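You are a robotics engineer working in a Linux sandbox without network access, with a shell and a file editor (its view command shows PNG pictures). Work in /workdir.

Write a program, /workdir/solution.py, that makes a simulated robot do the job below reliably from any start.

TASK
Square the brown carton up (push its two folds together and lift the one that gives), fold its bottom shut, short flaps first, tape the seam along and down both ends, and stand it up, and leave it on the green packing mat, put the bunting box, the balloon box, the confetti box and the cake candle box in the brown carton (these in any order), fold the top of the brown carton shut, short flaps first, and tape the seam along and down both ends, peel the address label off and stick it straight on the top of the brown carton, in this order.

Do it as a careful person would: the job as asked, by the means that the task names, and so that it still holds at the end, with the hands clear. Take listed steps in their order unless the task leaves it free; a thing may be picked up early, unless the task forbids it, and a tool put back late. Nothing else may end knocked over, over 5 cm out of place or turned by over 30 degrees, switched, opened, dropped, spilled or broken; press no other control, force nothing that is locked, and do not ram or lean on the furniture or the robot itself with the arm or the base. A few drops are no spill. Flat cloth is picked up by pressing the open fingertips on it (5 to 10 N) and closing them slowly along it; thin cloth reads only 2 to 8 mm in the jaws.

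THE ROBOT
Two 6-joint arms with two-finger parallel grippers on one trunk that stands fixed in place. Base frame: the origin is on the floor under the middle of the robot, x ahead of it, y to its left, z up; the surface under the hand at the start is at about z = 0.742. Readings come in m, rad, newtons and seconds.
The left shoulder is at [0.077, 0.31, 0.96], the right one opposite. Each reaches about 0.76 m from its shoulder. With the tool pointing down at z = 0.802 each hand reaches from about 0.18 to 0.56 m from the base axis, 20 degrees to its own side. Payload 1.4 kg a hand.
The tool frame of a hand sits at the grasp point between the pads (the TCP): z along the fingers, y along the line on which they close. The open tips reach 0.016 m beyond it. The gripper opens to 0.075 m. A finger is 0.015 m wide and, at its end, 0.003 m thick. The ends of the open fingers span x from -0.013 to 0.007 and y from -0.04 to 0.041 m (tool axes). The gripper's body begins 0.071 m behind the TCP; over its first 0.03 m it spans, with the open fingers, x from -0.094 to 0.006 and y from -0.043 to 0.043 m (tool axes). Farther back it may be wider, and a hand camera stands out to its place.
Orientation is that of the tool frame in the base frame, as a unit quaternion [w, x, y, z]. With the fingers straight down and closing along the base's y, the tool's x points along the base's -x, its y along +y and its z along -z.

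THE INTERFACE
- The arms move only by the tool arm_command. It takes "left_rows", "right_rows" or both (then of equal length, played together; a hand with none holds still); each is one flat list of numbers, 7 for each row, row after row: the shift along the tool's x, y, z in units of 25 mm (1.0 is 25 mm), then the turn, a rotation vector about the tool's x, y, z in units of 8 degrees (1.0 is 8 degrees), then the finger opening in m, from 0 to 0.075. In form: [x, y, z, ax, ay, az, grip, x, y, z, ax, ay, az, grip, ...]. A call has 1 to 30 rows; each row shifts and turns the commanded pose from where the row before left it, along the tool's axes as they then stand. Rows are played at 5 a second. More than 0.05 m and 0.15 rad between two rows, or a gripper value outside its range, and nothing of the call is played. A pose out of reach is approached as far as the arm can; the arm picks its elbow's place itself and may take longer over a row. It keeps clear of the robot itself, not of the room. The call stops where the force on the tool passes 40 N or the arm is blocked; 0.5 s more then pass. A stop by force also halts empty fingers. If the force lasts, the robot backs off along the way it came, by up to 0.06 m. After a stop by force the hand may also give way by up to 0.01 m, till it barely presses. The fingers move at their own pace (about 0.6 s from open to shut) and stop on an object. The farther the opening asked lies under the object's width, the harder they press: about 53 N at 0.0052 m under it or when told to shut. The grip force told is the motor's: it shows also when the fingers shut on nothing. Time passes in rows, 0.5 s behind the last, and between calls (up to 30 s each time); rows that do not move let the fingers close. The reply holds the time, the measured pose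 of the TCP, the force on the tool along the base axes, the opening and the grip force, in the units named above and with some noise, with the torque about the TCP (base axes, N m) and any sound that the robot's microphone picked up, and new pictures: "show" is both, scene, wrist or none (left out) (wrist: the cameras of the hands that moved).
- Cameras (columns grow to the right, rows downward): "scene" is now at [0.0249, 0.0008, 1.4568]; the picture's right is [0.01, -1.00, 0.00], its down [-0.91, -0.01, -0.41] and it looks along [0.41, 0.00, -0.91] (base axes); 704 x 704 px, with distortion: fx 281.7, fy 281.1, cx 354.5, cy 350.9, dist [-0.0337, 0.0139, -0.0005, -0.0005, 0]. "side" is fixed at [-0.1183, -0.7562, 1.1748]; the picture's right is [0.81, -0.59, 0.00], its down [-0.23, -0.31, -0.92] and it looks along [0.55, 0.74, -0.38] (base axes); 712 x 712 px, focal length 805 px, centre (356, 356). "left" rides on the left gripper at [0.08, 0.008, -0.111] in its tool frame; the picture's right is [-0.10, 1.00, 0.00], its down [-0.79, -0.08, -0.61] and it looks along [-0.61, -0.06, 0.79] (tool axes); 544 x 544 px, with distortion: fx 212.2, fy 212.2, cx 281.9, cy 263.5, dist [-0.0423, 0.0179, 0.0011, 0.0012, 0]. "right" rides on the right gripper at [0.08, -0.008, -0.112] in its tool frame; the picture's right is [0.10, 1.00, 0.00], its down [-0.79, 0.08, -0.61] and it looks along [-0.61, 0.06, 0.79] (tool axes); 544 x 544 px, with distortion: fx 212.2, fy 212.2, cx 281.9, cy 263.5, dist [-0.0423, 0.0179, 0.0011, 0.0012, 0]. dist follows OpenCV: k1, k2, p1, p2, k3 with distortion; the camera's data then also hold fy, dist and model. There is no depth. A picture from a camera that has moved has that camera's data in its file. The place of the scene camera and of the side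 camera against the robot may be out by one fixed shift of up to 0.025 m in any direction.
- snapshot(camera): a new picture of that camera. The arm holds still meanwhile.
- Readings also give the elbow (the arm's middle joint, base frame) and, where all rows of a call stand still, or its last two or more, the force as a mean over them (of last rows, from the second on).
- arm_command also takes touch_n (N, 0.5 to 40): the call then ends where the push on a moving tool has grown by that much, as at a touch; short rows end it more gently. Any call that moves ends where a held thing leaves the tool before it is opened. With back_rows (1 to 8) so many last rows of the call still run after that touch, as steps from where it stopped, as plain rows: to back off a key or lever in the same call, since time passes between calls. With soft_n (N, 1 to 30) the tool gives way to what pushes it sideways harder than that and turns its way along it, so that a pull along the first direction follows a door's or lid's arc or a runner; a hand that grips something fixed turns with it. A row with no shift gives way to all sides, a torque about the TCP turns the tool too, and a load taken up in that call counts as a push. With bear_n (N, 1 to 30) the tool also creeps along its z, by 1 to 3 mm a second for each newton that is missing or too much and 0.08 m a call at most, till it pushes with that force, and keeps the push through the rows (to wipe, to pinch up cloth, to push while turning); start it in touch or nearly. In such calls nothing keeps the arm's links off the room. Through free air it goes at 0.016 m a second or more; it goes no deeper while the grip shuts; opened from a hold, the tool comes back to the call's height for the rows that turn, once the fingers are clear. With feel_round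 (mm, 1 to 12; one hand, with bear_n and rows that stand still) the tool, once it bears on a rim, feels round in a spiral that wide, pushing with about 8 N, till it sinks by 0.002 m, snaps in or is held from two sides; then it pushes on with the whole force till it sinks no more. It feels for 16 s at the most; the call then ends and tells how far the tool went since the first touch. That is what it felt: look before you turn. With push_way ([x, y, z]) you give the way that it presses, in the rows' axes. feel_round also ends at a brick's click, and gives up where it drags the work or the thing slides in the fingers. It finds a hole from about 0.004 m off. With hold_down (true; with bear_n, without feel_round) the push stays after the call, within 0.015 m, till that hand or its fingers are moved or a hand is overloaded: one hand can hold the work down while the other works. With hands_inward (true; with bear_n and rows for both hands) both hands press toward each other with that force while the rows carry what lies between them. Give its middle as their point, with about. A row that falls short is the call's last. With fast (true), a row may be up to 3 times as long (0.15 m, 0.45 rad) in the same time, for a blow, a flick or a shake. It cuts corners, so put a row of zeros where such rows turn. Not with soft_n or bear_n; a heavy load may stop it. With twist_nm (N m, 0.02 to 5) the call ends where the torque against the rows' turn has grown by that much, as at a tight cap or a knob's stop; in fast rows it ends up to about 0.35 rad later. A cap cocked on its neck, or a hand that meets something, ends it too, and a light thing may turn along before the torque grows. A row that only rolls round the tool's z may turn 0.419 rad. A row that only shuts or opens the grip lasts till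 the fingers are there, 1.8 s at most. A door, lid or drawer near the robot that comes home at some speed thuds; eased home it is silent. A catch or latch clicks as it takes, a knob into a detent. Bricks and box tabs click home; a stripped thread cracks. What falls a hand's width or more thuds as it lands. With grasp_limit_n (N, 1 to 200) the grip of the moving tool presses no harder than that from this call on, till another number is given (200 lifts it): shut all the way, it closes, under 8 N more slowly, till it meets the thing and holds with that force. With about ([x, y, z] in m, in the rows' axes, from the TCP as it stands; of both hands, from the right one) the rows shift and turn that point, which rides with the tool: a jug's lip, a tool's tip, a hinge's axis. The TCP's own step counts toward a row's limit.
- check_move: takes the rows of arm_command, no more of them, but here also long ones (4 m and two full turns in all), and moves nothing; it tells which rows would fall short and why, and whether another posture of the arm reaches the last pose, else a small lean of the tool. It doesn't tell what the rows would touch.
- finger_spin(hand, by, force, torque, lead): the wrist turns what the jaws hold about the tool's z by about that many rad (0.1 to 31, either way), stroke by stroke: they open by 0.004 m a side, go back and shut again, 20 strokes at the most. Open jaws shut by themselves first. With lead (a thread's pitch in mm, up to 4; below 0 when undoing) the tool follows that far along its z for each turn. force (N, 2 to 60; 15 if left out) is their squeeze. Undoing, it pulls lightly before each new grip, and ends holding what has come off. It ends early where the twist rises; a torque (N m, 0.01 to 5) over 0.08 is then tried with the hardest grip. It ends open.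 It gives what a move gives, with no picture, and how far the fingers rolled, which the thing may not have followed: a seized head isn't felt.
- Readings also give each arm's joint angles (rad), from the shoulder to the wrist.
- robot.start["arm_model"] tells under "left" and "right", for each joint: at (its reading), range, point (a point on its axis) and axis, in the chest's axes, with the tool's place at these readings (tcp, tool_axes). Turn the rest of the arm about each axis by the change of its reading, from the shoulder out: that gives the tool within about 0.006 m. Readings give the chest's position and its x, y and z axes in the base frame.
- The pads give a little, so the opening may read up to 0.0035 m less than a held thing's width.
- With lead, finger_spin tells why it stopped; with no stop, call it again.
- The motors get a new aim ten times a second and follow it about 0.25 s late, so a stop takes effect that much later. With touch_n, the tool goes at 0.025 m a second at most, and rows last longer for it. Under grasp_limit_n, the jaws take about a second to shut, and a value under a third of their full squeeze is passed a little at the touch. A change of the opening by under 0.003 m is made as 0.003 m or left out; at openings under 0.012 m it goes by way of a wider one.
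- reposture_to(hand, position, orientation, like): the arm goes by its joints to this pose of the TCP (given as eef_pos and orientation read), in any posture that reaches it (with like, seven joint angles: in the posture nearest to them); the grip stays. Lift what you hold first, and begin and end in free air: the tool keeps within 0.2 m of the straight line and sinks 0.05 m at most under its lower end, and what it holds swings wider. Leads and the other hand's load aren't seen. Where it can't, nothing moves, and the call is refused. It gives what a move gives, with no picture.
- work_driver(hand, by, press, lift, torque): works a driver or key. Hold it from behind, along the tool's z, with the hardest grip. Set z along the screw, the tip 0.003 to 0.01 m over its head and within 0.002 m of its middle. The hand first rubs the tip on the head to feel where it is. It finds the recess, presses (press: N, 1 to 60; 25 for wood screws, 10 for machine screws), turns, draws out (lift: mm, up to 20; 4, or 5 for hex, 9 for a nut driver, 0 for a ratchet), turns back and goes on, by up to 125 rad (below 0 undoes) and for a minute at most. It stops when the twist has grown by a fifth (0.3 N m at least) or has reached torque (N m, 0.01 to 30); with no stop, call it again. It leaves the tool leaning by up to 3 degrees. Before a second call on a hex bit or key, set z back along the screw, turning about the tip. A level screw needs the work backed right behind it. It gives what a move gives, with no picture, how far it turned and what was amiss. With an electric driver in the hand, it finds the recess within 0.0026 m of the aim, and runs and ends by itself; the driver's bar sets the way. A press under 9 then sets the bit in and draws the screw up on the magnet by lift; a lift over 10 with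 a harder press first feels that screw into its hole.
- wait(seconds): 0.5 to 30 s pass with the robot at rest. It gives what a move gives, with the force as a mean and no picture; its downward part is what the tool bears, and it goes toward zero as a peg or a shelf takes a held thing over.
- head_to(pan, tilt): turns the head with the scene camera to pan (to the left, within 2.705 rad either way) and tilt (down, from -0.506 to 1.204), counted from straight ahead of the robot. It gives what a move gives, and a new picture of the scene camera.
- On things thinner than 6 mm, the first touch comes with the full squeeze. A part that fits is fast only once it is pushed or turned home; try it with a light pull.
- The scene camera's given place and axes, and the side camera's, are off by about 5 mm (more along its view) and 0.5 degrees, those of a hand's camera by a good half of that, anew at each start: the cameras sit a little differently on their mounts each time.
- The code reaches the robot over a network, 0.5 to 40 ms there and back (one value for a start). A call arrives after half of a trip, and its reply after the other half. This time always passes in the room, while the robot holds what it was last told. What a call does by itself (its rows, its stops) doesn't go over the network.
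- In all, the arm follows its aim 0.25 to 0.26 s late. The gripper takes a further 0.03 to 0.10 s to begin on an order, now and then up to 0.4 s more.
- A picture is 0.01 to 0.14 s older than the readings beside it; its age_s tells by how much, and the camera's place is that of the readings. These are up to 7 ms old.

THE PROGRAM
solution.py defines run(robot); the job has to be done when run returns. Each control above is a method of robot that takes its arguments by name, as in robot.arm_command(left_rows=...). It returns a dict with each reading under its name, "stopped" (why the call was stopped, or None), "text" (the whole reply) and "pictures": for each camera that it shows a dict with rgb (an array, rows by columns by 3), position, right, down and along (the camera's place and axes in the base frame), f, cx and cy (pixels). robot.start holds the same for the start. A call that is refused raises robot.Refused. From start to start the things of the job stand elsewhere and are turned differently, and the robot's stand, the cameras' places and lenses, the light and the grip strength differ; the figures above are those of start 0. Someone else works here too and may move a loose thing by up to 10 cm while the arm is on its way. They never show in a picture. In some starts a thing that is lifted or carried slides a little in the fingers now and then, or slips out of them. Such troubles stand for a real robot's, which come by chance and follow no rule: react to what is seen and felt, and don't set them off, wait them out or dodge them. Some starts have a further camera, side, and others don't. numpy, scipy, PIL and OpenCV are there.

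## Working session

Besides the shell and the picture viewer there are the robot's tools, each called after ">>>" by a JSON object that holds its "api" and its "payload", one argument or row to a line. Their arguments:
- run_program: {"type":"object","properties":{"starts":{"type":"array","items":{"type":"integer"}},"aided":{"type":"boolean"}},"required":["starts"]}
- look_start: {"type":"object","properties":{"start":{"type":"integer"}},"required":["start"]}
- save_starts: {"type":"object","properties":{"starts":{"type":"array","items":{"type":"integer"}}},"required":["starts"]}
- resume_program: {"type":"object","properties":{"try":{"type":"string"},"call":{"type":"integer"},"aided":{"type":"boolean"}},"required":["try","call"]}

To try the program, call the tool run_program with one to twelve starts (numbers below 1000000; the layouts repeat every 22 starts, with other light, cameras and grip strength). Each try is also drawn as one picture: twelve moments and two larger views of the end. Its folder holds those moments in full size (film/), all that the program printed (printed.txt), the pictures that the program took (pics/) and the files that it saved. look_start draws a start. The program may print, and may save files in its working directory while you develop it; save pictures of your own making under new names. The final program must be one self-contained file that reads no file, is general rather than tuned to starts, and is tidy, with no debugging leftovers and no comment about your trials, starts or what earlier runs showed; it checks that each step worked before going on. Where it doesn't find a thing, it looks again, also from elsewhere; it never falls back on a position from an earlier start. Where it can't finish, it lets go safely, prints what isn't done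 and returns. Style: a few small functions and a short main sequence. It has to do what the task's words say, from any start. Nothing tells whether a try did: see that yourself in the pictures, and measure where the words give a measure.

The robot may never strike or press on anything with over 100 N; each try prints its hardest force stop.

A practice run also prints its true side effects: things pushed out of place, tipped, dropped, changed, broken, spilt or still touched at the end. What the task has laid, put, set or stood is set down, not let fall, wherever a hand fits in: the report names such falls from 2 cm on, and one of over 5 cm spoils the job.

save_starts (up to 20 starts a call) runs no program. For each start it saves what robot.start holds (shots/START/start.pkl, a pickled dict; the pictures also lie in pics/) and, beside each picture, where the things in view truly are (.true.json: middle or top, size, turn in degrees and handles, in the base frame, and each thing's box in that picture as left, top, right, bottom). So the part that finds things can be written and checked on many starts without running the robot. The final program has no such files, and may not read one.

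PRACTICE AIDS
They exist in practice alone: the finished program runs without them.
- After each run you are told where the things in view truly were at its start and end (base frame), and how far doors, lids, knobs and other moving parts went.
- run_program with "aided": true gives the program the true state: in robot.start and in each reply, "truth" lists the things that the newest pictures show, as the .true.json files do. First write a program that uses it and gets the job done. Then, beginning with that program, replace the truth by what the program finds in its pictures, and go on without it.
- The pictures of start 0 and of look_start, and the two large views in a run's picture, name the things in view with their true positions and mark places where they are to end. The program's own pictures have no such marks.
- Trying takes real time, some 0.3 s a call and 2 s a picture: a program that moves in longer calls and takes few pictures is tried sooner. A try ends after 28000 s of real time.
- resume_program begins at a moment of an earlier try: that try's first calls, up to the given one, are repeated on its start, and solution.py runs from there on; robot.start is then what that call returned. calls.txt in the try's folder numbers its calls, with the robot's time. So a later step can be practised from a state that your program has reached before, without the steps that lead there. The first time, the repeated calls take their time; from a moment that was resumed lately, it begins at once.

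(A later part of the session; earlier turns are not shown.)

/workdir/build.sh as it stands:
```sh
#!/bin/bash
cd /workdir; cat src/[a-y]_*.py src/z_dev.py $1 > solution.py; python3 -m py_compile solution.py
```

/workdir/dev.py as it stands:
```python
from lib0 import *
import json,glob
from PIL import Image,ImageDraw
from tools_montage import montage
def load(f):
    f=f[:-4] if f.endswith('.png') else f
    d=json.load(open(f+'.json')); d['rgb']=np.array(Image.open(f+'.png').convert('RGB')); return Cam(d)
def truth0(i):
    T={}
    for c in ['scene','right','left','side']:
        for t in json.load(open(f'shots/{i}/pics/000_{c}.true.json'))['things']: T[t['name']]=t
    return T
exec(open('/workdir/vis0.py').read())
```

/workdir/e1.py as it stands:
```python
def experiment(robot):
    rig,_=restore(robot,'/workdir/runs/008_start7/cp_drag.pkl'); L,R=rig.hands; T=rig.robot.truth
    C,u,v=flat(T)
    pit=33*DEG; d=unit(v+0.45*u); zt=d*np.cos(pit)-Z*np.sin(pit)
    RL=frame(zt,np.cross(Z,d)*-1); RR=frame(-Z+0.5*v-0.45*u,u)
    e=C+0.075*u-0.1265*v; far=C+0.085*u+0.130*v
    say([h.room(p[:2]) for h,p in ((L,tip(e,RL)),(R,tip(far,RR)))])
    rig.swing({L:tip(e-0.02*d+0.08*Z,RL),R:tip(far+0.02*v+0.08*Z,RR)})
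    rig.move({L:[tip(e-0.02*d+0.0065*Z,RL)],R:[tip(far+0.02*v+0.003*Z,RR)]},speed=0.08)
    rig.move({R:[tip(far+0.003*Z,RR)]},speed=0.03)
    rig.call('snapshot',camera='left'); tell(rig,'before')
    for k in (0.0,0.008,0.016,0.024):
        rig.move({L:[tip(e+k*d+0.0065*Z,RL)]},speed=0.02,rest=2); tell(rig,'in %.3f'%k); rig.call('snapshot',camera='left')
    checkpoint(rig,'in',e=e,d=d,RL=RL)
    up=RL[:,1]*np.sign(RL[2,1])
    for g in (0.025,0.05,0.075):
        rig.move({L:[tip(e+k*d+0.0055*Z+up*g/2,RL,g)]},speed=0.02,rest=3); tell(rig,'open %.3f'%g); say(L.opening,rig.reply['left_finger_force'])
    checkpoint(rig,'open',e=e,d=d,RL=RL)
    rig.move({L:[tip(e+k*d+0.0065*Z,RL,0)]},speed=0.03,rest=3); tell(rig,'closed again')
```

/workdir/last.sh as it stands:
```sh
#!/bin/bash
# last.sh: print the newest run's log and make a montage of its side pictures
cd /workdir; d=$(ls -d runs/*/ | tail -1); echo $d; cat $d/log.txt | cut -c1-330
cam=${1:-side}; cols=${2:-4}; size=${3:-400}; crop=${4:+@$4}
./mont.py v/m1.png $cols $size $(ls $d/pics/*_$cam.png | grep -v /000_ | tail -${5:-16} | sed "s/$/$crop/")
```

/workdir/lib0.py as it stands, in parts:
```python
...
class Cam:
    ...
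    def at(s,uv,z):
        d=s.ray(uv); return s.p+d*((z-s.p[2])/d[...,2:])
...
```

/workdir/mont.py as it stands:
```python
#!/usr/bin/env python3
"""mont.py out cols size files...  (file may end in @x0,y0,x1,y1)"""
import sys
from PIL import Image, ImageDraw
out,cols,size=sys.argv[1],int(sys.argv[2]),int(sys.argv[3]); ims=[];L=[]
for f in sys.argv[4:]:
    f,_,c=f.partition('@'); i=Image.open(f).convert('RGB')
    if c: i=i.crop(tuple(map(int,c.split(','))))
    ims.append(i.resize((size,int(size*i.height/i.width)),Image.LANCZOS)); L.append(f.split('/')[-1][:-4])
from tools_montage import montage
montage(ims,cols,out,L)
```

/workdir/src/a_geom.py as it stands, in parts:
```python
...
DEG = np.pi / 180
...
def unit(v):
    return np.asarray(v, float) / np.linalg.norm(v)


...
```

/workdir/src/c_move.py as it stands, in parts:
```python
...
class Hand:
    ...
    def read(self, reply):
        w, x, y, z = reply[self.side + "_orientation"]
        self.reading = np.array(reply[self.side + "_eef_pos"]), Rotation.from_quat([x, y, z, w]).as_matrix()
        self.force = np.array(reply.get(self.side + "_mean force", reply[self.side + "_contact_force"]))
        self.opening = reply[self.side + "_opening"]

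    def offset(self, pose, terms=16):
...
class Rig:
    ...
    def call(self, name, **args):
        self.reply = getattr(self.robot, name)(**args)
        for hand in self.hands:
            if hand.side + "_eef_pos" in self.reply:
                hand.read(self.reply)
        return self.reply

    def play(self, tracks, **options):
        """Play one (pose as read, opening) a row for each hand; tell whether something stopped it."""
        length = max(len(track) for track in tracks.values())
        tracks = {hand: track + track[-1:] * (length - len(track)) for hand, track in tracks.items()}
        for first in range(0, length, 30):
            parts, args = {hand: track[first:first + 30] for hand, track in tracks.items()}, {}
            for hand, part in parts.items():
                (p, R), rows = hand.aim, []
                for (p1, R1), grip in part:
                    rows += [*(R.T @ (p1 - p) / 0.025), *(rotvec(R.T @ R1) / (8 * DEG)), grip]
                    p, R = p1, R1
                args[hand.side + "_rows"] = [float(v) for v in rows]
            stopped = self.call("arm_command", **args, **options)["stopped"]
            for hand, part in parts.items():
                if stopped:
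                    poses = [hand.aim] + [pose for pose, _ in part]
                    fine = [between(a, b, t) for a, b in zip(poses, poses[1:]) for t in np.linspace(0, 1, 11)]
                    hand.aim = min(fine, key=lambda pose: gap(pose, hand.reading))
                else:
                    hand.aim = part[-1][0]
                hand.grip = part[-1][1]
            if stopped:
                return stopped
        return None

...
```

```bash
cd /workdir; ./last.sh side 3 500 150,150,630,520 6
```

```text
runs/011_start7/
[np.float64(0.13581283584023085), np.float64(0.5971099006242451)]
   [33] text: left hand out of reach, approached as far as the arm can: row 9 (row 9: the arm would meet the robot's body; short by 0.009 m and 0.105 rad)
   [34] text: left hand out of reach, approached as far as the arm can: row 1 (row 1: the arm would meet the robot's body; short by 0.013 m and 0.0 rad)
[37] before L [0.31  0.011 0.806] [2. 2. 1.] R [ 0.499 -0.051  0.825] [ 1.  0. -0.] 
       back B=0, back T=0, back wall=178, brown carton [0.435, 0.072, 0.744] y-90.0 t0, front B=0, front T=0, left B=0, left wall=2, right B=-0
[39] in 0.000 L [ 0.326 -0.002  0.803] [-1.  1.  1.] R [ 0.499 -0.051  0.825] [ 1.  0. -1.] 
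       back B=0, back T=0, back wall=178, brown carton [0.435, 0.072, 0.744] y-90.0 t0, front B=0, front T=0, left B=0, left wall=2, right B=-0
[42] in 0.008 L [ 0.331 -0.006  0.801] [-1.  0.  1.] R [ 0.499 -0.051  0.825] [ 1.  0. -0.] 
       back B=0, back T=0, back wall=178, brown carton [0.435, 0.072, 0.744] y-90.0 t0, front B=0, front T=0, left B=0, left wall=2, right B=-0
[45] in 0.016 L [ 0.339 -0.01   0.8  ] [-1.  1.  1.] R [ 0.499 -0.051  0.825] [ 0.  0. -0.] 
       back B=0, back T=0, back wall=178, brown carton [0.435, 0.072, 0.744] y-90.0 t0, front B=0, front T=0, left B=0, left wall=2, right B=-0
[48] in 0.024 L [ 0.345 -0.014  0.797] [-1.  1.  1.] R [ 0.499 -0.051  0.825] [ 1.  1. -0.] 
       back B=0, back T=0, back wall=178, brown carton [0.435, 0.072, 0.744] y-90.0 t0, front B=0, front T=0, left B=0, left wall=2, right B=-0
== checkpoint in call 49
[51] open 0.025 L [ 0.35  -0.021  0.805] [-0. -0. -1.] R [ 0.499 -0.051  0.826] [ 1.  0. -0.] 
       back B=0, back T=0, back wall=178, brown carton [0.435, 0.072, 0.744] y-90.0 t0, front B=0, front T=0, left B=0, left wall=2, right B=-0
Traceback (most recent call last):
  File "solution.py", line 449, in run
    try: experiment(robot)
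         ~~~~~~~~~~^^^^^^^
  File "solution.py", line 473, in experiment
    rig.move({L:[tip(e+k*d+0.0055*Z+up*g/2,RL,g)]},speed=0.02,rest=3); tell(rig,'open %.3f'%g); say(L.opening,rig.reply['left_finger_force'])
                                                                                                              ~~~~~~~~~^^^^^^^^^^^^^^^^^^^^^
KeyError: 'left_finger_force'
```

View /workdir/v/m1.png

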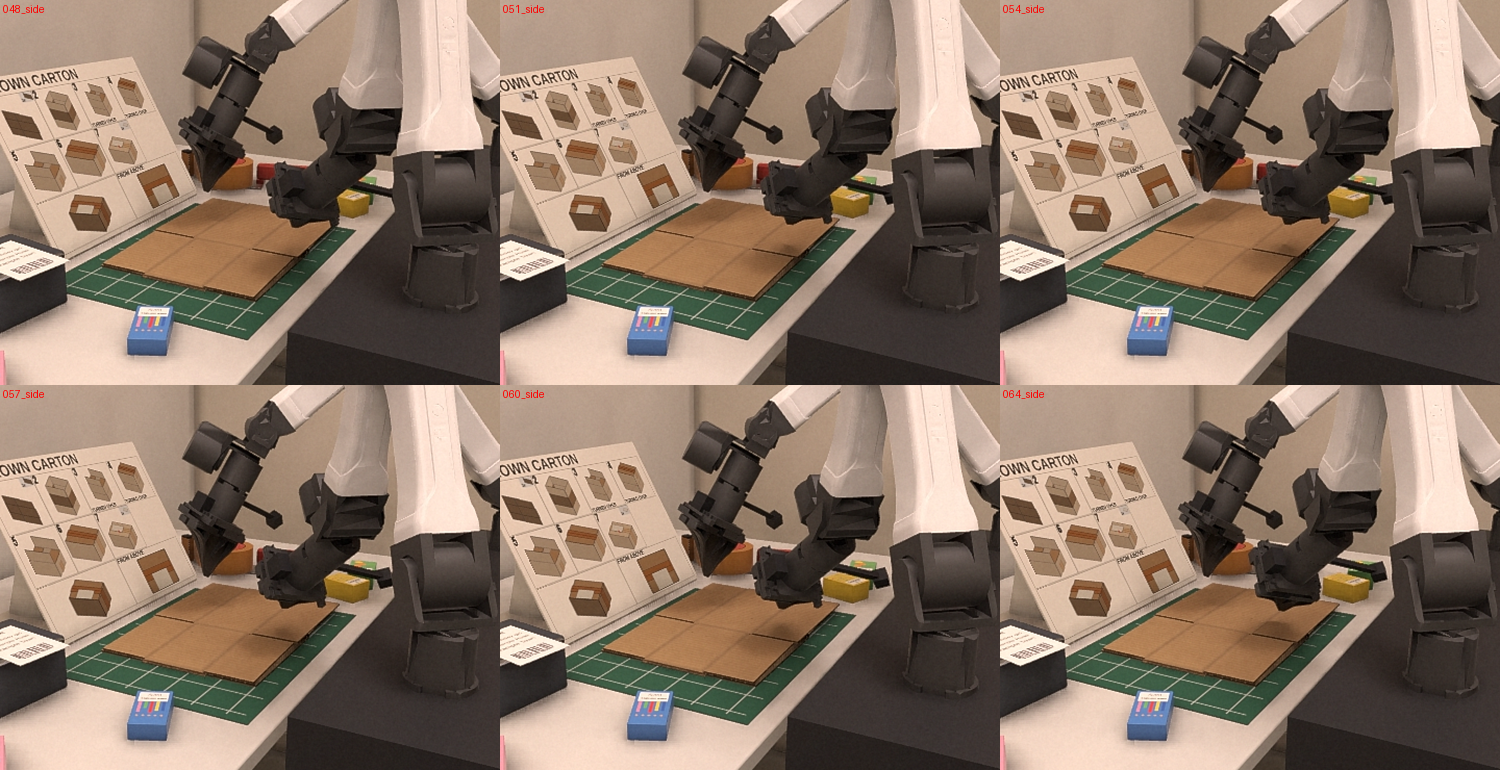

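```bash
cd /workdir; python3 - <<'E'
s=open('src/c_move.py').read()
s=s.replace('''            stopped = self.call("arm_command", **args, **options)["stopped"]
            for hand, part in parts.items():
                if stopped:
''','''            reply = self.call("arm_command", **args, **options)
            stopped = reply["stopped"] or ("out of reach" if "out of reach" in reply["text"] else None)
            for hand, part in parts.items():
                if stopped and "measured one" in stopped:
                    hand.aim = hand.reading
                elif stopped:
''')
s=s.replace('''        self.opening = reply[self.side + "_opening"]
''','''        self.torque, self.opening = np.array(reply[self.side + "_wrist_torque"]), reply[self.side + "_opening"]
        self.squeeze = reply[self.side + "_finger_force"]
''')
open('src/c_move.py','w').write(s)
s=open('e1.py').read()
s=s.replace("pit=33*DEG; d=unit(v+0.45*u)","pit=42*DEG; d=unit(v+0.7*u)").replace("rig.reply['left_finger_force']","L.squeeze")
open('e1.py','w').write(s)
from dev import *
c=load('shots/0/pics/000_scene')
for z in (0.85,0.866,0.88): print(z,c.at([[140,405],[567,405],[590,540],[118,530],[354,515],[190,460]],z)[:,:2].ravel())
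c=load('shots/0/pics/000_side'); print(c.at([[408,575],[408,655]],0.866))
E
./build.sh e1.py
```

```text
0.85 [ 0.1581  0.4744  0.1685 -0.4663 -0.0839 -0.4354 -0.0775  0.4407 -0.0455  0.0009  0.0471  0.3354]
0.866 [ 0.1546  0.4619  0.1647 -0.454  -0.081  -0.4239 -0.0748  0.4291 -0.0436  0.0009  0.0465  0.3266]
0.88 [ 0.1515  0.451   0.1614 -0.4432 -0.0785 -0.4139 -0.0724  0.419  -0.042   0.0009  0.046   0.3188]
[[ 0.142  -0.4537  0.866 ]
 [ 0.0996 -0.5049  0.866 ]]
```

>>> {"api": "resume_program", "payload": {
  "try": "008_start7",
  "call": 32,
  "aided": true
}}

```text
start 7: the program ran to its end; ended at 69 s after 25 calls; force stops 0; side effects: post carton back bottom is still touched; post carton back top is still touched; picture: runs/012_start7/film.png
truly, at the start (base frame, m): brown carton middle [0.454, 0.11, 0.744], turned -88.0 degrees; green packing mat top [0.435, 0.05, 0.742], turned -90.0 degrees; bunting box middle [0.458, 0.515, 0.755], turned 44.0 degrees; brown carton inside top [0.41, 0.109, 0.82], turned -88.0 degrees; balloon box middle [0.323, -0.36, 0.758], turned -169.0 degrees; confetti box middle [0.325, -0.263, 0.757], turned -109.0 degrees; cake candle box middle [0.379, 0.318, 0.751], turned 25.0 degrees; address label middle [0.562, 0.345, 0.816], turned -98.0 degrees; brown carton back bottom flap middle [0.37, -0.042, 0.753], turned to 0.0 degrees (shut 90.0, open 0.0); brown carton left bottom flap middle [0.369, 0.138, 0.75], turned to 0.0 degrees (shut 90.0, open 0.0); brown carton right bottom flap middle [0.374, -0.072, 0.746], turned to -0.0 degrees (shut 90.0, open 0.0); brown carton front bottom flap middle [0.366, 0.107, 0.744], turned to 0.0 degrees (shut 90.0, open 0.0); brown carton left wall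 middle [0.454, 0.14, 0.75], turned to 2.0 degrees (shut 90.0, open 0.0); brown carton back wall middle [0.459, -0.04, 0.753], turned to 178.0 degrees (shut 90.0, open 0.0); brown carton left top flap middle [0.539, 0.142, 0.75], turned to 0.0 degrees (shut 90.0, open 0.0); label feeder middle [0.588, 0.341, 0.777], turned -98.0 degrees
truly, at the end (base frame, m): brown carton middle [0.449, 0.063, 0.744], turned -87.0 degrees; green packing mat top [0.435, 0.05, 0.742], turned -90.0 degrees; bunting box middle [0.458, 0.515, 0.755], turned 44.0 degrees; brown carton inside top [0.405, 0.06, 0.821], turned -87.0 degrees; balloon box middle [0.323, -0.36, 0.758], turned -169.0 degrees; confetti box middle [0.325, -0.263, 0.757], turned -109.0 degrees; cake candle box middle [0.379, 0.318, 0.751], turned 25.0 degrees; address label middle [0.562, 0.345, 0.816], turned -98.0 degrees; brown carton back top flap middle [0.547, -0.082, 0.753], turned to 0.5 degrees (shut 90.0, open 0.0); brown carton front bottom flap middle [0.361, 0.058, 0.744], turned to 0.0 degrees (shut 90.0, open 0.0); brown carton back bottom flap middle [0.369, -0.092, 0.753], turned to 0.5 degrees (shut 90.0, open 0.0); brown carton front top flap middle [0.538, 0.068, 0.744], turned to 0.1 degrees (shut 90.0, open 0.0); brown carton left bottom flap middle [0.363, 0.088, 0.75], turned to 0.0 degrees (shut 90.0, open 0.0); brown carton right bottom flap middle [0.375, -0.122, 0.746], turned to -0.1 degrees (shut 90.0, open 0.0); brown carton left top flap middle [0.532, 0.098, 0.75], turned to 0.0 degrees (shut 90.0, open 0.0); brown carton back wall middle [0.458, -0.087, 0.753], turned to 178.0 degrees (shut 90.0, open 0.0)
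truly, parts that move: brown carton back bottom flap turns from 90 (shut) to 0 (open) degrees: 0 at the start, 0 to 0.5 on the way, 0.5 at the end; brown carton left bottom flap turns from 90 (shut) to 0 (open) degrees: 0 at the start, 0 to 0 on the way, 0 at the end; brown carton right bottom flap turns from 90 (shut) to 0 (open) degrees: -0 at the start, -0.1 to -0 on the way, -0.1 at the end; brown carton front bottom flap turns from 90 (shut) to 0 (open) degrees: 0 at the start, 0 to 0 on the way, 0 at the end; brown carton left wall turns from 90 (shut) to 0 (open) degrees: 2 at the start, 2 to 2 on the way, 2 at the end; brown carton back wall turns from 90 (shut) to 0 (open) degrees: 178 at the start, 178 to 178 on the way, 178 at the end; brown carton left top flap turns from 90 (shut) to 0 (open) degrees: 0 at the start, 0 to 0 on the way, 0 at the end; brown carton front top flap turns from 90 (shut) to 0 (open) degrees: 0 at the start, 0 to 0.1 on the way, 0.1 at the end
```

```bash
cd /workdir; ./last.sh side 3 500 150,150,630,520 6
```

```text
runs/012_start7/
[np.float64(0.3111944953111716), np.float64(0.5971099006242451)]
   [34] text: left hand out of reach, approached as far as the arm can: row 3 (row 3: the arm would meet the robot's body; short by 0.013 m and 0.0 rad)
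[37] before L [0.281 0.016 0.804] [1. 1. 1.] R [ 0.563 -0.017  0.759] [ 0. -1.  2.] 
       back B=0, back T=0, back wall=178, brown carton [0.435, 0.072, 0.744] y-90.0 t0, front B=0, front T=0, left B=0, left T=0, right B=-0
   [38] text: left hand out of reach, approached as far as the arm can: row 1 (row 1: the arm would meet the robot's body; short by 0.004 m and 0.0 rad)
[39] in 0.000 L [0.281 0.016 0.804] [ 0. -0.  2.] R [ 0.563 -0.017  0.759] [ 1. -1.  2.] 
       back B=0, back T=0, back wall=178, brown carton [0.435, 0.072, 0.744] y-90.0 t0, front B=0, front T=0, left B=0, left T=0, right B=-0
   [41] text: left hand out of reach, approached as far as the arm can: row 1 (row 1: the arm would meet the robot's body; short by 0.004 m and 0.0 rad)
[42] in 0.008 L [0.281 0.016 0.804] [1. 0. 0.] R [ 0.563 -0.017  0.759] [-1. -1.  2.] 
       back B=0, back T=0, back wall=178, brown carton [0.435, 0.072, 0.744] y-90.0 t0, front B=0, front T=0, left B=0, left T=0, right B=-0
   [44] text: left hand out of reach, approached as far as the arm can: row 1 (row 1: the arm would meet the robot's body; short by 0.004 m and 0.0 rad)
[45] in 0.016 L [0.281 0.016 0.804] [ 1. -0.  0.] R [ 0.563 -0.017  0.759] [ 0. -0.  3.] 
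       back B=0, back T=0, back wall=178, brown carton [0.435, 0.072, 0.744] y-90.0 t0, front B=0, front T=0, left B=0, left T=0, right B=-0
   [47] text: left hand out of reach, approached as far as the arm can: row 1 (row 1: the arm would meet the robot's body; short by 0.004 m and 0.0 rad)
[48] in 0.024 L [0.281 0.016 0.804] [ 0. -1.  1.] R [ 0.563 -0.017  0.759] [-0. -0.  3.] 
       back B=0, back T=0, back wall=178, brown carton [0.435, 0.072, 0.744] y-90.0 t0, front B=0, front T=0, left B=0, left T=0, right B=-0
== checkpoint in call 49
   [50] text: left hand out of reach, approached as far as the arm can: row 1 (row 1: the arm would meet the robot's body; short by 0.003 m and 0.0 rad)
[51] open 0.025 L [0.281 0.017 0.803] [1. 1. 1.] R [ 0.563 -0.017  0.759] [ 1. -1.  3.] 
       back B=0, back T=0, back wall=178, brown carton [0.435, 0.072, 0.744] y-90.0 t0, front B=0, front T=0, left B=0, left T=0, right B=-0
0.025 0.1
   [52] text: left hand out of reach, approached as far as the arm can: row 1 (row 1: the arm would meet the robot's body; short by 0.003 m and 0.0 rad)
[53] open 0.050 L [0.282 0.016 0.803] [-0. -1. -0.] R [ 0.563 -0.017  0.759] [ 0. -1.  2.] 
       back B=0, back T=0, back wall=178, brown carton [0.435, 0.072, 0.744] y-90.0 t0, front B=0, front T=0, left B=0, left T=0, right B=-0
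0.05 0.1
[55] open 0.075 L [ 0.328 -0.026  0.784] [-9.  6. 10.] R [ 0.569 -0.017  0.762] [ 3. -0.  1.] 
       back B=0, back T=0, back wall=178, brown carton [0.44, 0.067, 0.744] y-88.0 t0, front B=-0, front T=0, left B=0, left T=0, right B=-0
0.075 0.0
== checkpoint open call 55
[57] closed again L [ 0.321 -0.012  0.765] [ 0. -0.  2.] R [ 0.575 -0.016  0.766] [ 3. -1.  2.] 
       back B=0, back T=0, back wall=178, brown carton [0.449, 0.063, 0.744] y-87.0 t0, front B=0, front T=0, left B=0, left T=0, right B=-0
```

View /workdir/v/m1.png

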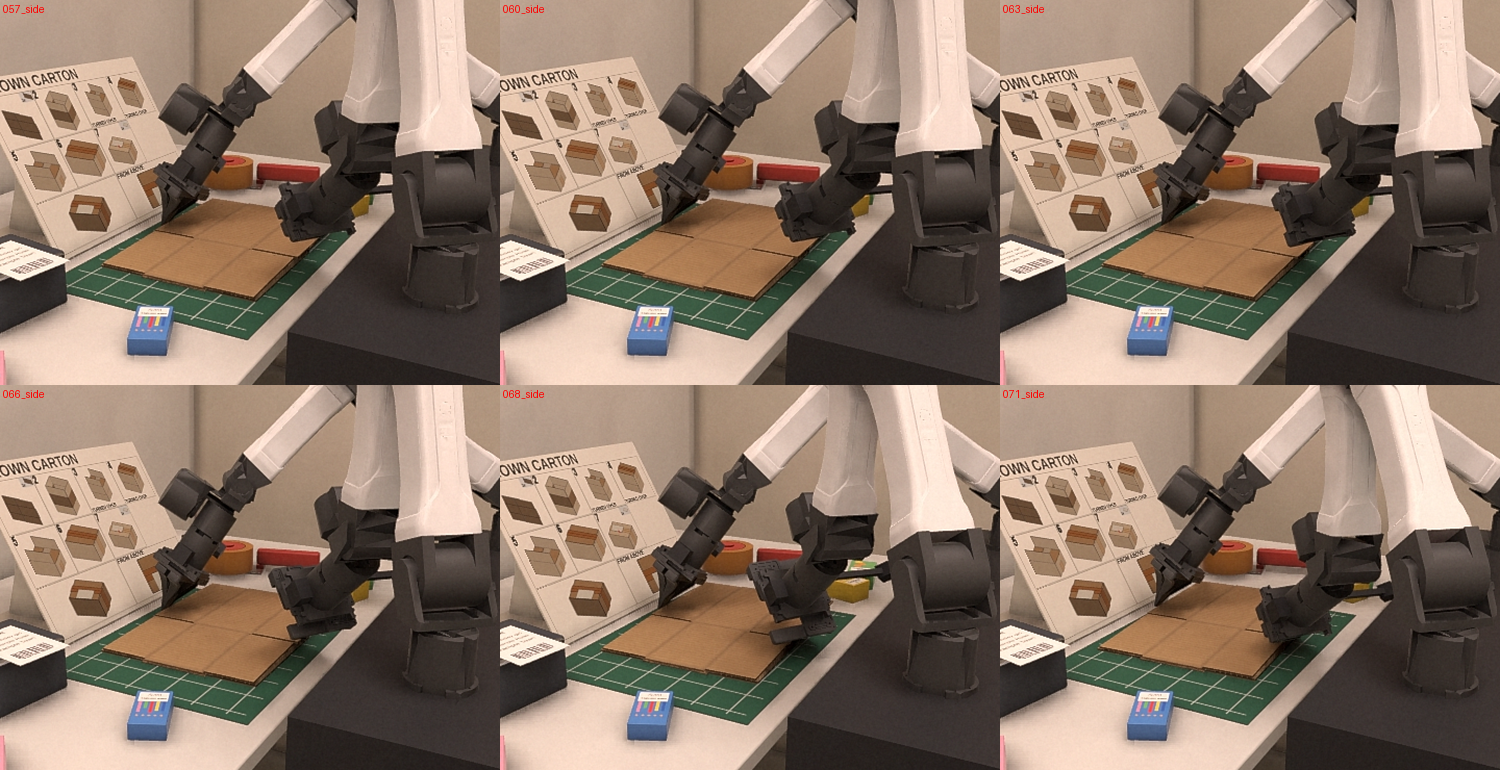

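```bash
cd /workdir && ls && cat build.sh last.sh && wc -l src/*.py && cat src/a_geom.py src/b_cam.py
```

```text
D7.pkl
__pycache__
a1.py
a2.py
build.sh
dev.py
e1.py
kin.py
last.sh
lib0.py
mont.py
p1.py
pics
runs
shots
solution.py
src
start0
tools_montage.py
v
vis0.py
#!/bin/bash
cd /workdir; cat src/[a-y]_*.py src/z_dev.py $1 > solution.py; python3 -m py_compile solution.py
#!/bin/bash
# last.sh: print the newest run's log and make a montage of its side pictures
cd /workdir; d=$(ls -d runs/*/ | tail -1); echo $d; cat $d/log.txt | cut -c1-330
cam=${1:-side}; cols=${2:-4}; size=${3:-400}; crop=${4:+@$4}
./mont.py v/m1.png $cols $size $(ls $d/pics/*_$cam.png | grep -v /000_ | tail -${5:-16} | sed "s/$/$crop/")
  109 src/a_geom.py
  125 src/b_cam.py
  174 src/c_move.py
   52 src/z_dev.py
  460 total
import copy

import cv2
import numpy as np
from scipy.optimize import least_squares
from scipy.spatial.transform import Rotation

DEG = np.pi / 180
SIDE = {"left": 1, "right": -1}
OPEN, TIP = 0.075, 0.016


class Failed(Exception):
    """A step that cannot be finished."""


# ---------------------------------------------------------------- geometry

def V(*a):
    return np.array(a, float)


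X, Y, Z = np.eye(3)
DOWN = np.diag([-1.0, 1.0, -1.0])


def unit(v):
    return np.asarray(v, float) / np.linalg.norm(v)


def rot(v):
    return cv2.Rodrigues(np.asarray(v, float))[0]


def rotvec(R):
    return Rotation.from_matrix(R).as_rotvec()


def wrap(a, period=2 * np.pi):
    return (a + period / 2) % period - period / 2


def frame(z, x):
    """The tool axes with the fingers along z and the camera's side toward x."""
    z = unit(z)
    x = unit(x - z * (x @ z))
    return np.column_stack([x, np.cross(z, x), z])


def between(a, b, t):
    return a[0] + (b[0] - a[0]) * t, a[1] @ rot(rotvec(a[1].T @ b[1]) * t)


# ---------------------------------------------------------------- arm kinematics

LOW = V(-2.583, -1.536, 0.035, -1.536, 0.035, -2.059)
HIGH = V(2.583, 2.059, 3.054, 1.536, 3.107, 2.059)
UPPER, FORE = 0.264, np.hypot(0.245, 0.06)
CAMERA = V(0.08, 0, -0.111)


def shoulder(side):
    return V(0.06, 0.3 * SIDE[side], 0.96)


def joints_for(side, p, R):
    """The six joint angles for a tool pose, and the room left to the nearest limit."""
    w = p - 0.1662 * R[:, 2] - 0.044 * R[:, 0] - shoulder(side)
    yaw = np.arctan2(w[1], w[0])
    A = rot(-yaw * Z) @ R
    swing, pitch = np.arcsin(np.clip(A[1, 2], -1, 1)), np.arctan2(-A[2, 2], A[0, 2])
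    B = rot(-swing * Z) @ rot(-pitch * Y) @ A
    r, z = np.hypot(w[0], w[1]) - 0.02 - 0.074 * np.cos(pitch), w[2] + 0.074 * np.sin(pitch)
    d = np.hypot(r, z)
    lift = np.arctan2(r, z) - np.arccos(np.clip((UPPER**2 + d * d - FORE**2) / (2 * UPPER * d), -1, 1))
    fore = np.arctan2(UPPER * np.cos(lift) - z, r - UPPER * np.sin(lift)) + np.arctan2(0.06, 0.245)
    q = V(yaw, lift, fore - lift + np.pi / 2, pitch - fore, swing + np.pi / 2, np.arctan2(B[2, 1], B[1, 1]))
    return q, min((q - LOW).min(), (HIGH - q).min(), (0.511 - d) * 8)


def chain(side, q):
    """The tool's pose for six joint angles, with a point on each joint's axis and the axes."""
    links = [(Z, 0, 0.02 * X), (Y, 0, UPPER * Z), (Y, np.pi / 2, V(0.245, 0, 0.06)),
             (Y, 0, 0.074 * X), (Z, np.pi / 2, 0 * X), (X, 0, 0 * X)]
    p, R, points, axes = shoulder(side), np.eye(3), [], []
    for angle, (axis, zero, link) in zip(q, links):
        points.append(p)
        axes.append(R @ axis)
        R = R @ rot(axis * (angle - zero))
        p = p + R @ link
    R = R @ rot(Y * np.pi / 2)
    return p + R @ V(0.044, 0, 0.1662), R, np.array(points), np.array(axes)


def error_terms(side, p, R):
    """How joint offsets, sag, the arm's seat and the camera's seat each shift and turn the tool."""
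    _, _, P, A = chain(side, joints_for(side, p, R)[0])
    J = np.vstack([np.cross(A, p - P).T, A.T])
    masses = [((P[1] + P[2]) / 2, 1.0, 1), ((P[2] + P[3]) / 2, 0.9, 2), (P[4], 0.5, 3), (P[4] + R[:, 2] * 0.06, 0.8, 5)]
    load = [sum(np.cross(c - P[i], -9.8 * m * Z) @ A[i] for c, m, k in masses if k >= i) for i in range(6)]
    seat, lens = np.eye(6), np.kron(np.eye(2), R)
    seat[:3, 3:] = np.cross(np.eye(3), p - P[0]).T
    lens[:3, 3:] = np.cross(R.T, -R @ CAMERA).T
    return np.hstack([J, (J * load)[:, 1:5], seat, lens])


ERROR_MEAN = np.r_[np.zeros(6), 0.001, 0.0, 0.011, 0.007, np.zeros(12)]
ERROR_SPREAD = np.r_[0.015, 0.015, 0.02, 0.03, 0.03, 0.03, 0.001, 0.001, 0.004, 0.006,
                     0.012, 0.012, 0.004, 0.01, 0.01, 0.012, [0.002] * 3, [0.005] * 3]


# ---------------------------------------------------------------- cameras

class Camera:
    """One picture, its colours balanced on the table, with the place it was taken from."""

    def __init__(self, shot):
        self.rgb = shot["rgb"]
        self.p = np.array(shot["position"], float)
        self.R = Rotation.from_matrix(np.column_stack([shot["right"], shot["down"], shot["along"]])).as_matrix()
        self.f, self.c = V(shot["f"], shot.get("fy", shot["f"])), V(shot["cx"], shot["cy"])
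        self.k = np.array(shot.get("dist", [0] * 5), float)
        some = self.rgb[::4, ::4].reshape(-1, 3).astype(np.float32)
        grey = some[(np.ptp(some, axis=1) < 0.33 * some.mean(1)) & (some.max(1) < 250)]
        white = np.median(grey[grey.mean(1) >= np.percentile(grey.mean(1), 70)], 0)
        self.image = self.rgb.astype(np.float32) / white

    def pixel(self, P):
        Q = (np.asarray(P, float) - self.p) @ self.R
        depth = np.maximum(Q[..., 2], 1e-3)
        x, y = np.clip(Q[..., 0] / depth, -3, 3), np.clip(Q[..., 1] / depth, -3, 3)
        k, r = self.k, x * x + y * y
        g = 1 + r * (k[0] + r * (k[1] + r * k[4]))
        return np.stack([x * g + 2 * k[2] * x * y + k[3] * (r + 2 * x * x),
                         y * g + k[2] * (r + 2 * y * y) + 2 * k[3] * x * y], -1) * self.f + self.c

    def ray(self, uv):
        uv = np.asarray(uv, float)
        K = np.array([[self.f[0], 0, self.c[0]], [0, self.f[1], self.c[1]], [0, 0, 1]])
        xy = cv2.undistortPoints(uv.reshape(-1, 1, 2), K, self.k).reshape(uv.shape)
        return np.concatenate([xy, np.ones(xy.shape[:-1] + (1,))], -1) @ self.R.T

    def on_level(self, uv, z):
        d = self.ray(uv)
        return self.p + d * ((z - self.p[2]) / d[..., 2:])

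    def moved(self, x, pivot):
        cam, R = copy.copy(self), rot(x[3:6])
        cam.R, cam.p = R @ self.R, pivot + R @ (self.p - pivot) + x[:3]
        return cam


def sample(image, uv):
    """The image's values at these pixels; nan outside it."""
    flat = uv.reshape(len(uv), -1, 2).astype(np.float32)
    out = cv2.remap(image, flat[..., 0], flat[..., 1], cv2.INTER_LINEAR, borderValue=(np.nan,) * 4)
    return out.reshape(uv.shape[:-1] + image.shape[2:])


# ---------------------------------------------------------------- the mat as a measuring grid

MAT = V(0.16, 0.22)


def mat_green(image):
    r, g, b = np.moveaxis(cv2.blur(image, (3, 3)), -1, 0)
    return (g > 1.2 * r) & (g > 0.98 * b) & (b > 0.92 * r) & (g > 0.14) & (g < 0.75)


def mat_marks(step=0.0125):
    """Points on the mat's printed lines and on its rim, their normals, and which are on the rim."""
    xs, ys = np.arange(-0.1375, 0.14, step), np.arange(-0.1875, 0.19, step)
    marks = [(x, y, 0, 1, 0) for y in np.arange(-4, 5) * 0.05 for x in xs if abs(x % 0.05 - 0.025) > 0.006]
    marks += [(x, y, 1, 0, 0) for x in np.arange(-2.5, 3) * 0.05 for y in ys if abs(wrap(y, 0.05)) > 0.006]
    for s in (1, -1):
        marks += [(x, s * MAT[1], 0, s, 1) for x in np.arange(-0.15, 0.151, step)]
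        marks += [(s * MAT[0], y, s, 0, 1) for y in np.arange(-0.2125, 0.213, step)]
    m = np.array(marks)
    return m[:, :2] @ [X, Y], m[:, 2:4] @ [X, Y], m[:, 4] > 0


def rough_mat_fit(cam, mat, pivot, green, spread):
    """The shift and turn of the camera that bring green inside the mat's rim and white outside it."""
    white = cv2.erode((cam.image.min(2) > 0.7).astype(np.uint8), np.ones((7, 7)))

    def rays(mask):
        d = cam.ray(np.argwhere(mask[::5, ::5] > 0)[:, ::-1] * 5.0) if mask[::5, ::5].any() else np.zeros((0, 3))
        d = d[d[:, 2] < -0.3]
        P = cam.p + d * ((mat[2] - cam.p[2]) / d[:, 2:]) - mat
        return d[(abs(P[:, :2]) < MAT + 0.08).all(1)]

    inside, outside = rays(cv2.erode(green, np.ones((3, 3)))), rays(white)
    d, sign = np.vstack([inside, outside]), np.r_[np.ones(len(inside)), -np.ones(len(outside))]

    def misfit(x):
        p, e = cam.moved(x, pivot).p, d @ rot(x[3:]).T
        P = p + e * ((mat[2] - p[2]) / e[:, 2:]) - mat
        return np.r_[np.maximum(0, sign * (abs(P[:, :2]) - MAT).max(1) + 0.003) / 0.008, 2 * x / spread]

    return least_squares(misfit, np.zeros(6), loss="cauchy", x_scale=spread, max_nfev=25).x


def fit_to_mat(cam, mat, pivot, spread, rough=False):
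    """The shift and turn about pivot that put the camera where the mat's lines say, with its covariance."""
    marks, normals, rim = mat_marks()
    green, light = mat_green(cam.image).astype(np.float32), np.ascontiguousarray(cam.image[..., 0])
    x = rough_mat_fit(cam, mat, pivot, green, spread) if rough else np.zeros(6)
    for reach in (0.018, 0.012, 0.007, 0.005):
        now, t, k = cam.moved(x, pivot), np.arange(-reach - 0.006, reach + 0.00601, 0.0005), 12
        uv = now.pixel(mat + marks[:, None] + normals[:, None] * t[:, None])
        lum, on = cv2.blur(sample(light, uv), (3, 1)), sample(green, uv) > 0.5
        before, after = lum[:, :-2 * k], lum[:, 2 * k:]
        line = (lum[:, k:-k] - np.maximum(before, after)) * (on[:, :-2 * k] & on[:, 2 * k:])
        edge = (lum[:, k + 2:2 - k] - lum[:, k - 2:-k - 2]) * (on[:, :-2 * k] & (after > 0.6)) * 1.5
        score = cv2.blur(np.nan_to_num(np.where(rim[:, None], edge, line)), (3, 1))
        best = score.argmax(1)
        i = np.flatnonzero((score.max(1) > 0.06) & (best > 0) & (best < score.shape[1] - 1)
                           & ((mat + marks - now.p) @ now.R[:, 2] > 0.04))
        if len(i) < 30:
            return None
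        a, b, c = (score[i, best[i] + n] for n in (-1, 0, 1))
        found = t[best[i] + k] + 0.00025 * (a - c) / np.minimum(a - 2 * b + c, -1e-6)
        d = (mat + marks[i] + normals[i] * found[:, None] - now.p) @ now.R
        weight = np.minimum(np.linalg.norm(uv[i, -1] - uv[i, 0], axis=1) / np.ptp(t), 1200) / (100 * reach)

        def misfit(x):
            there = cam.moved(x, pivot)
            e = d @ there.R.T
            P = there.p + e * ((mat[2] - there.p[2]) / e[:, 2:]) - mat
            return np.r_[((P - marks[i]) * normals[i]).sum(1) * weight, x / spread]

        fit = least_squares(misfit, x, loss="cauchy", x_scale=spread)
        x = fit.x
    return (x, np.linalg.inv(fit.jac.T @ fit.jac)) if np.median(abs(fit.fun[:-6])) < 0.8 else None
```

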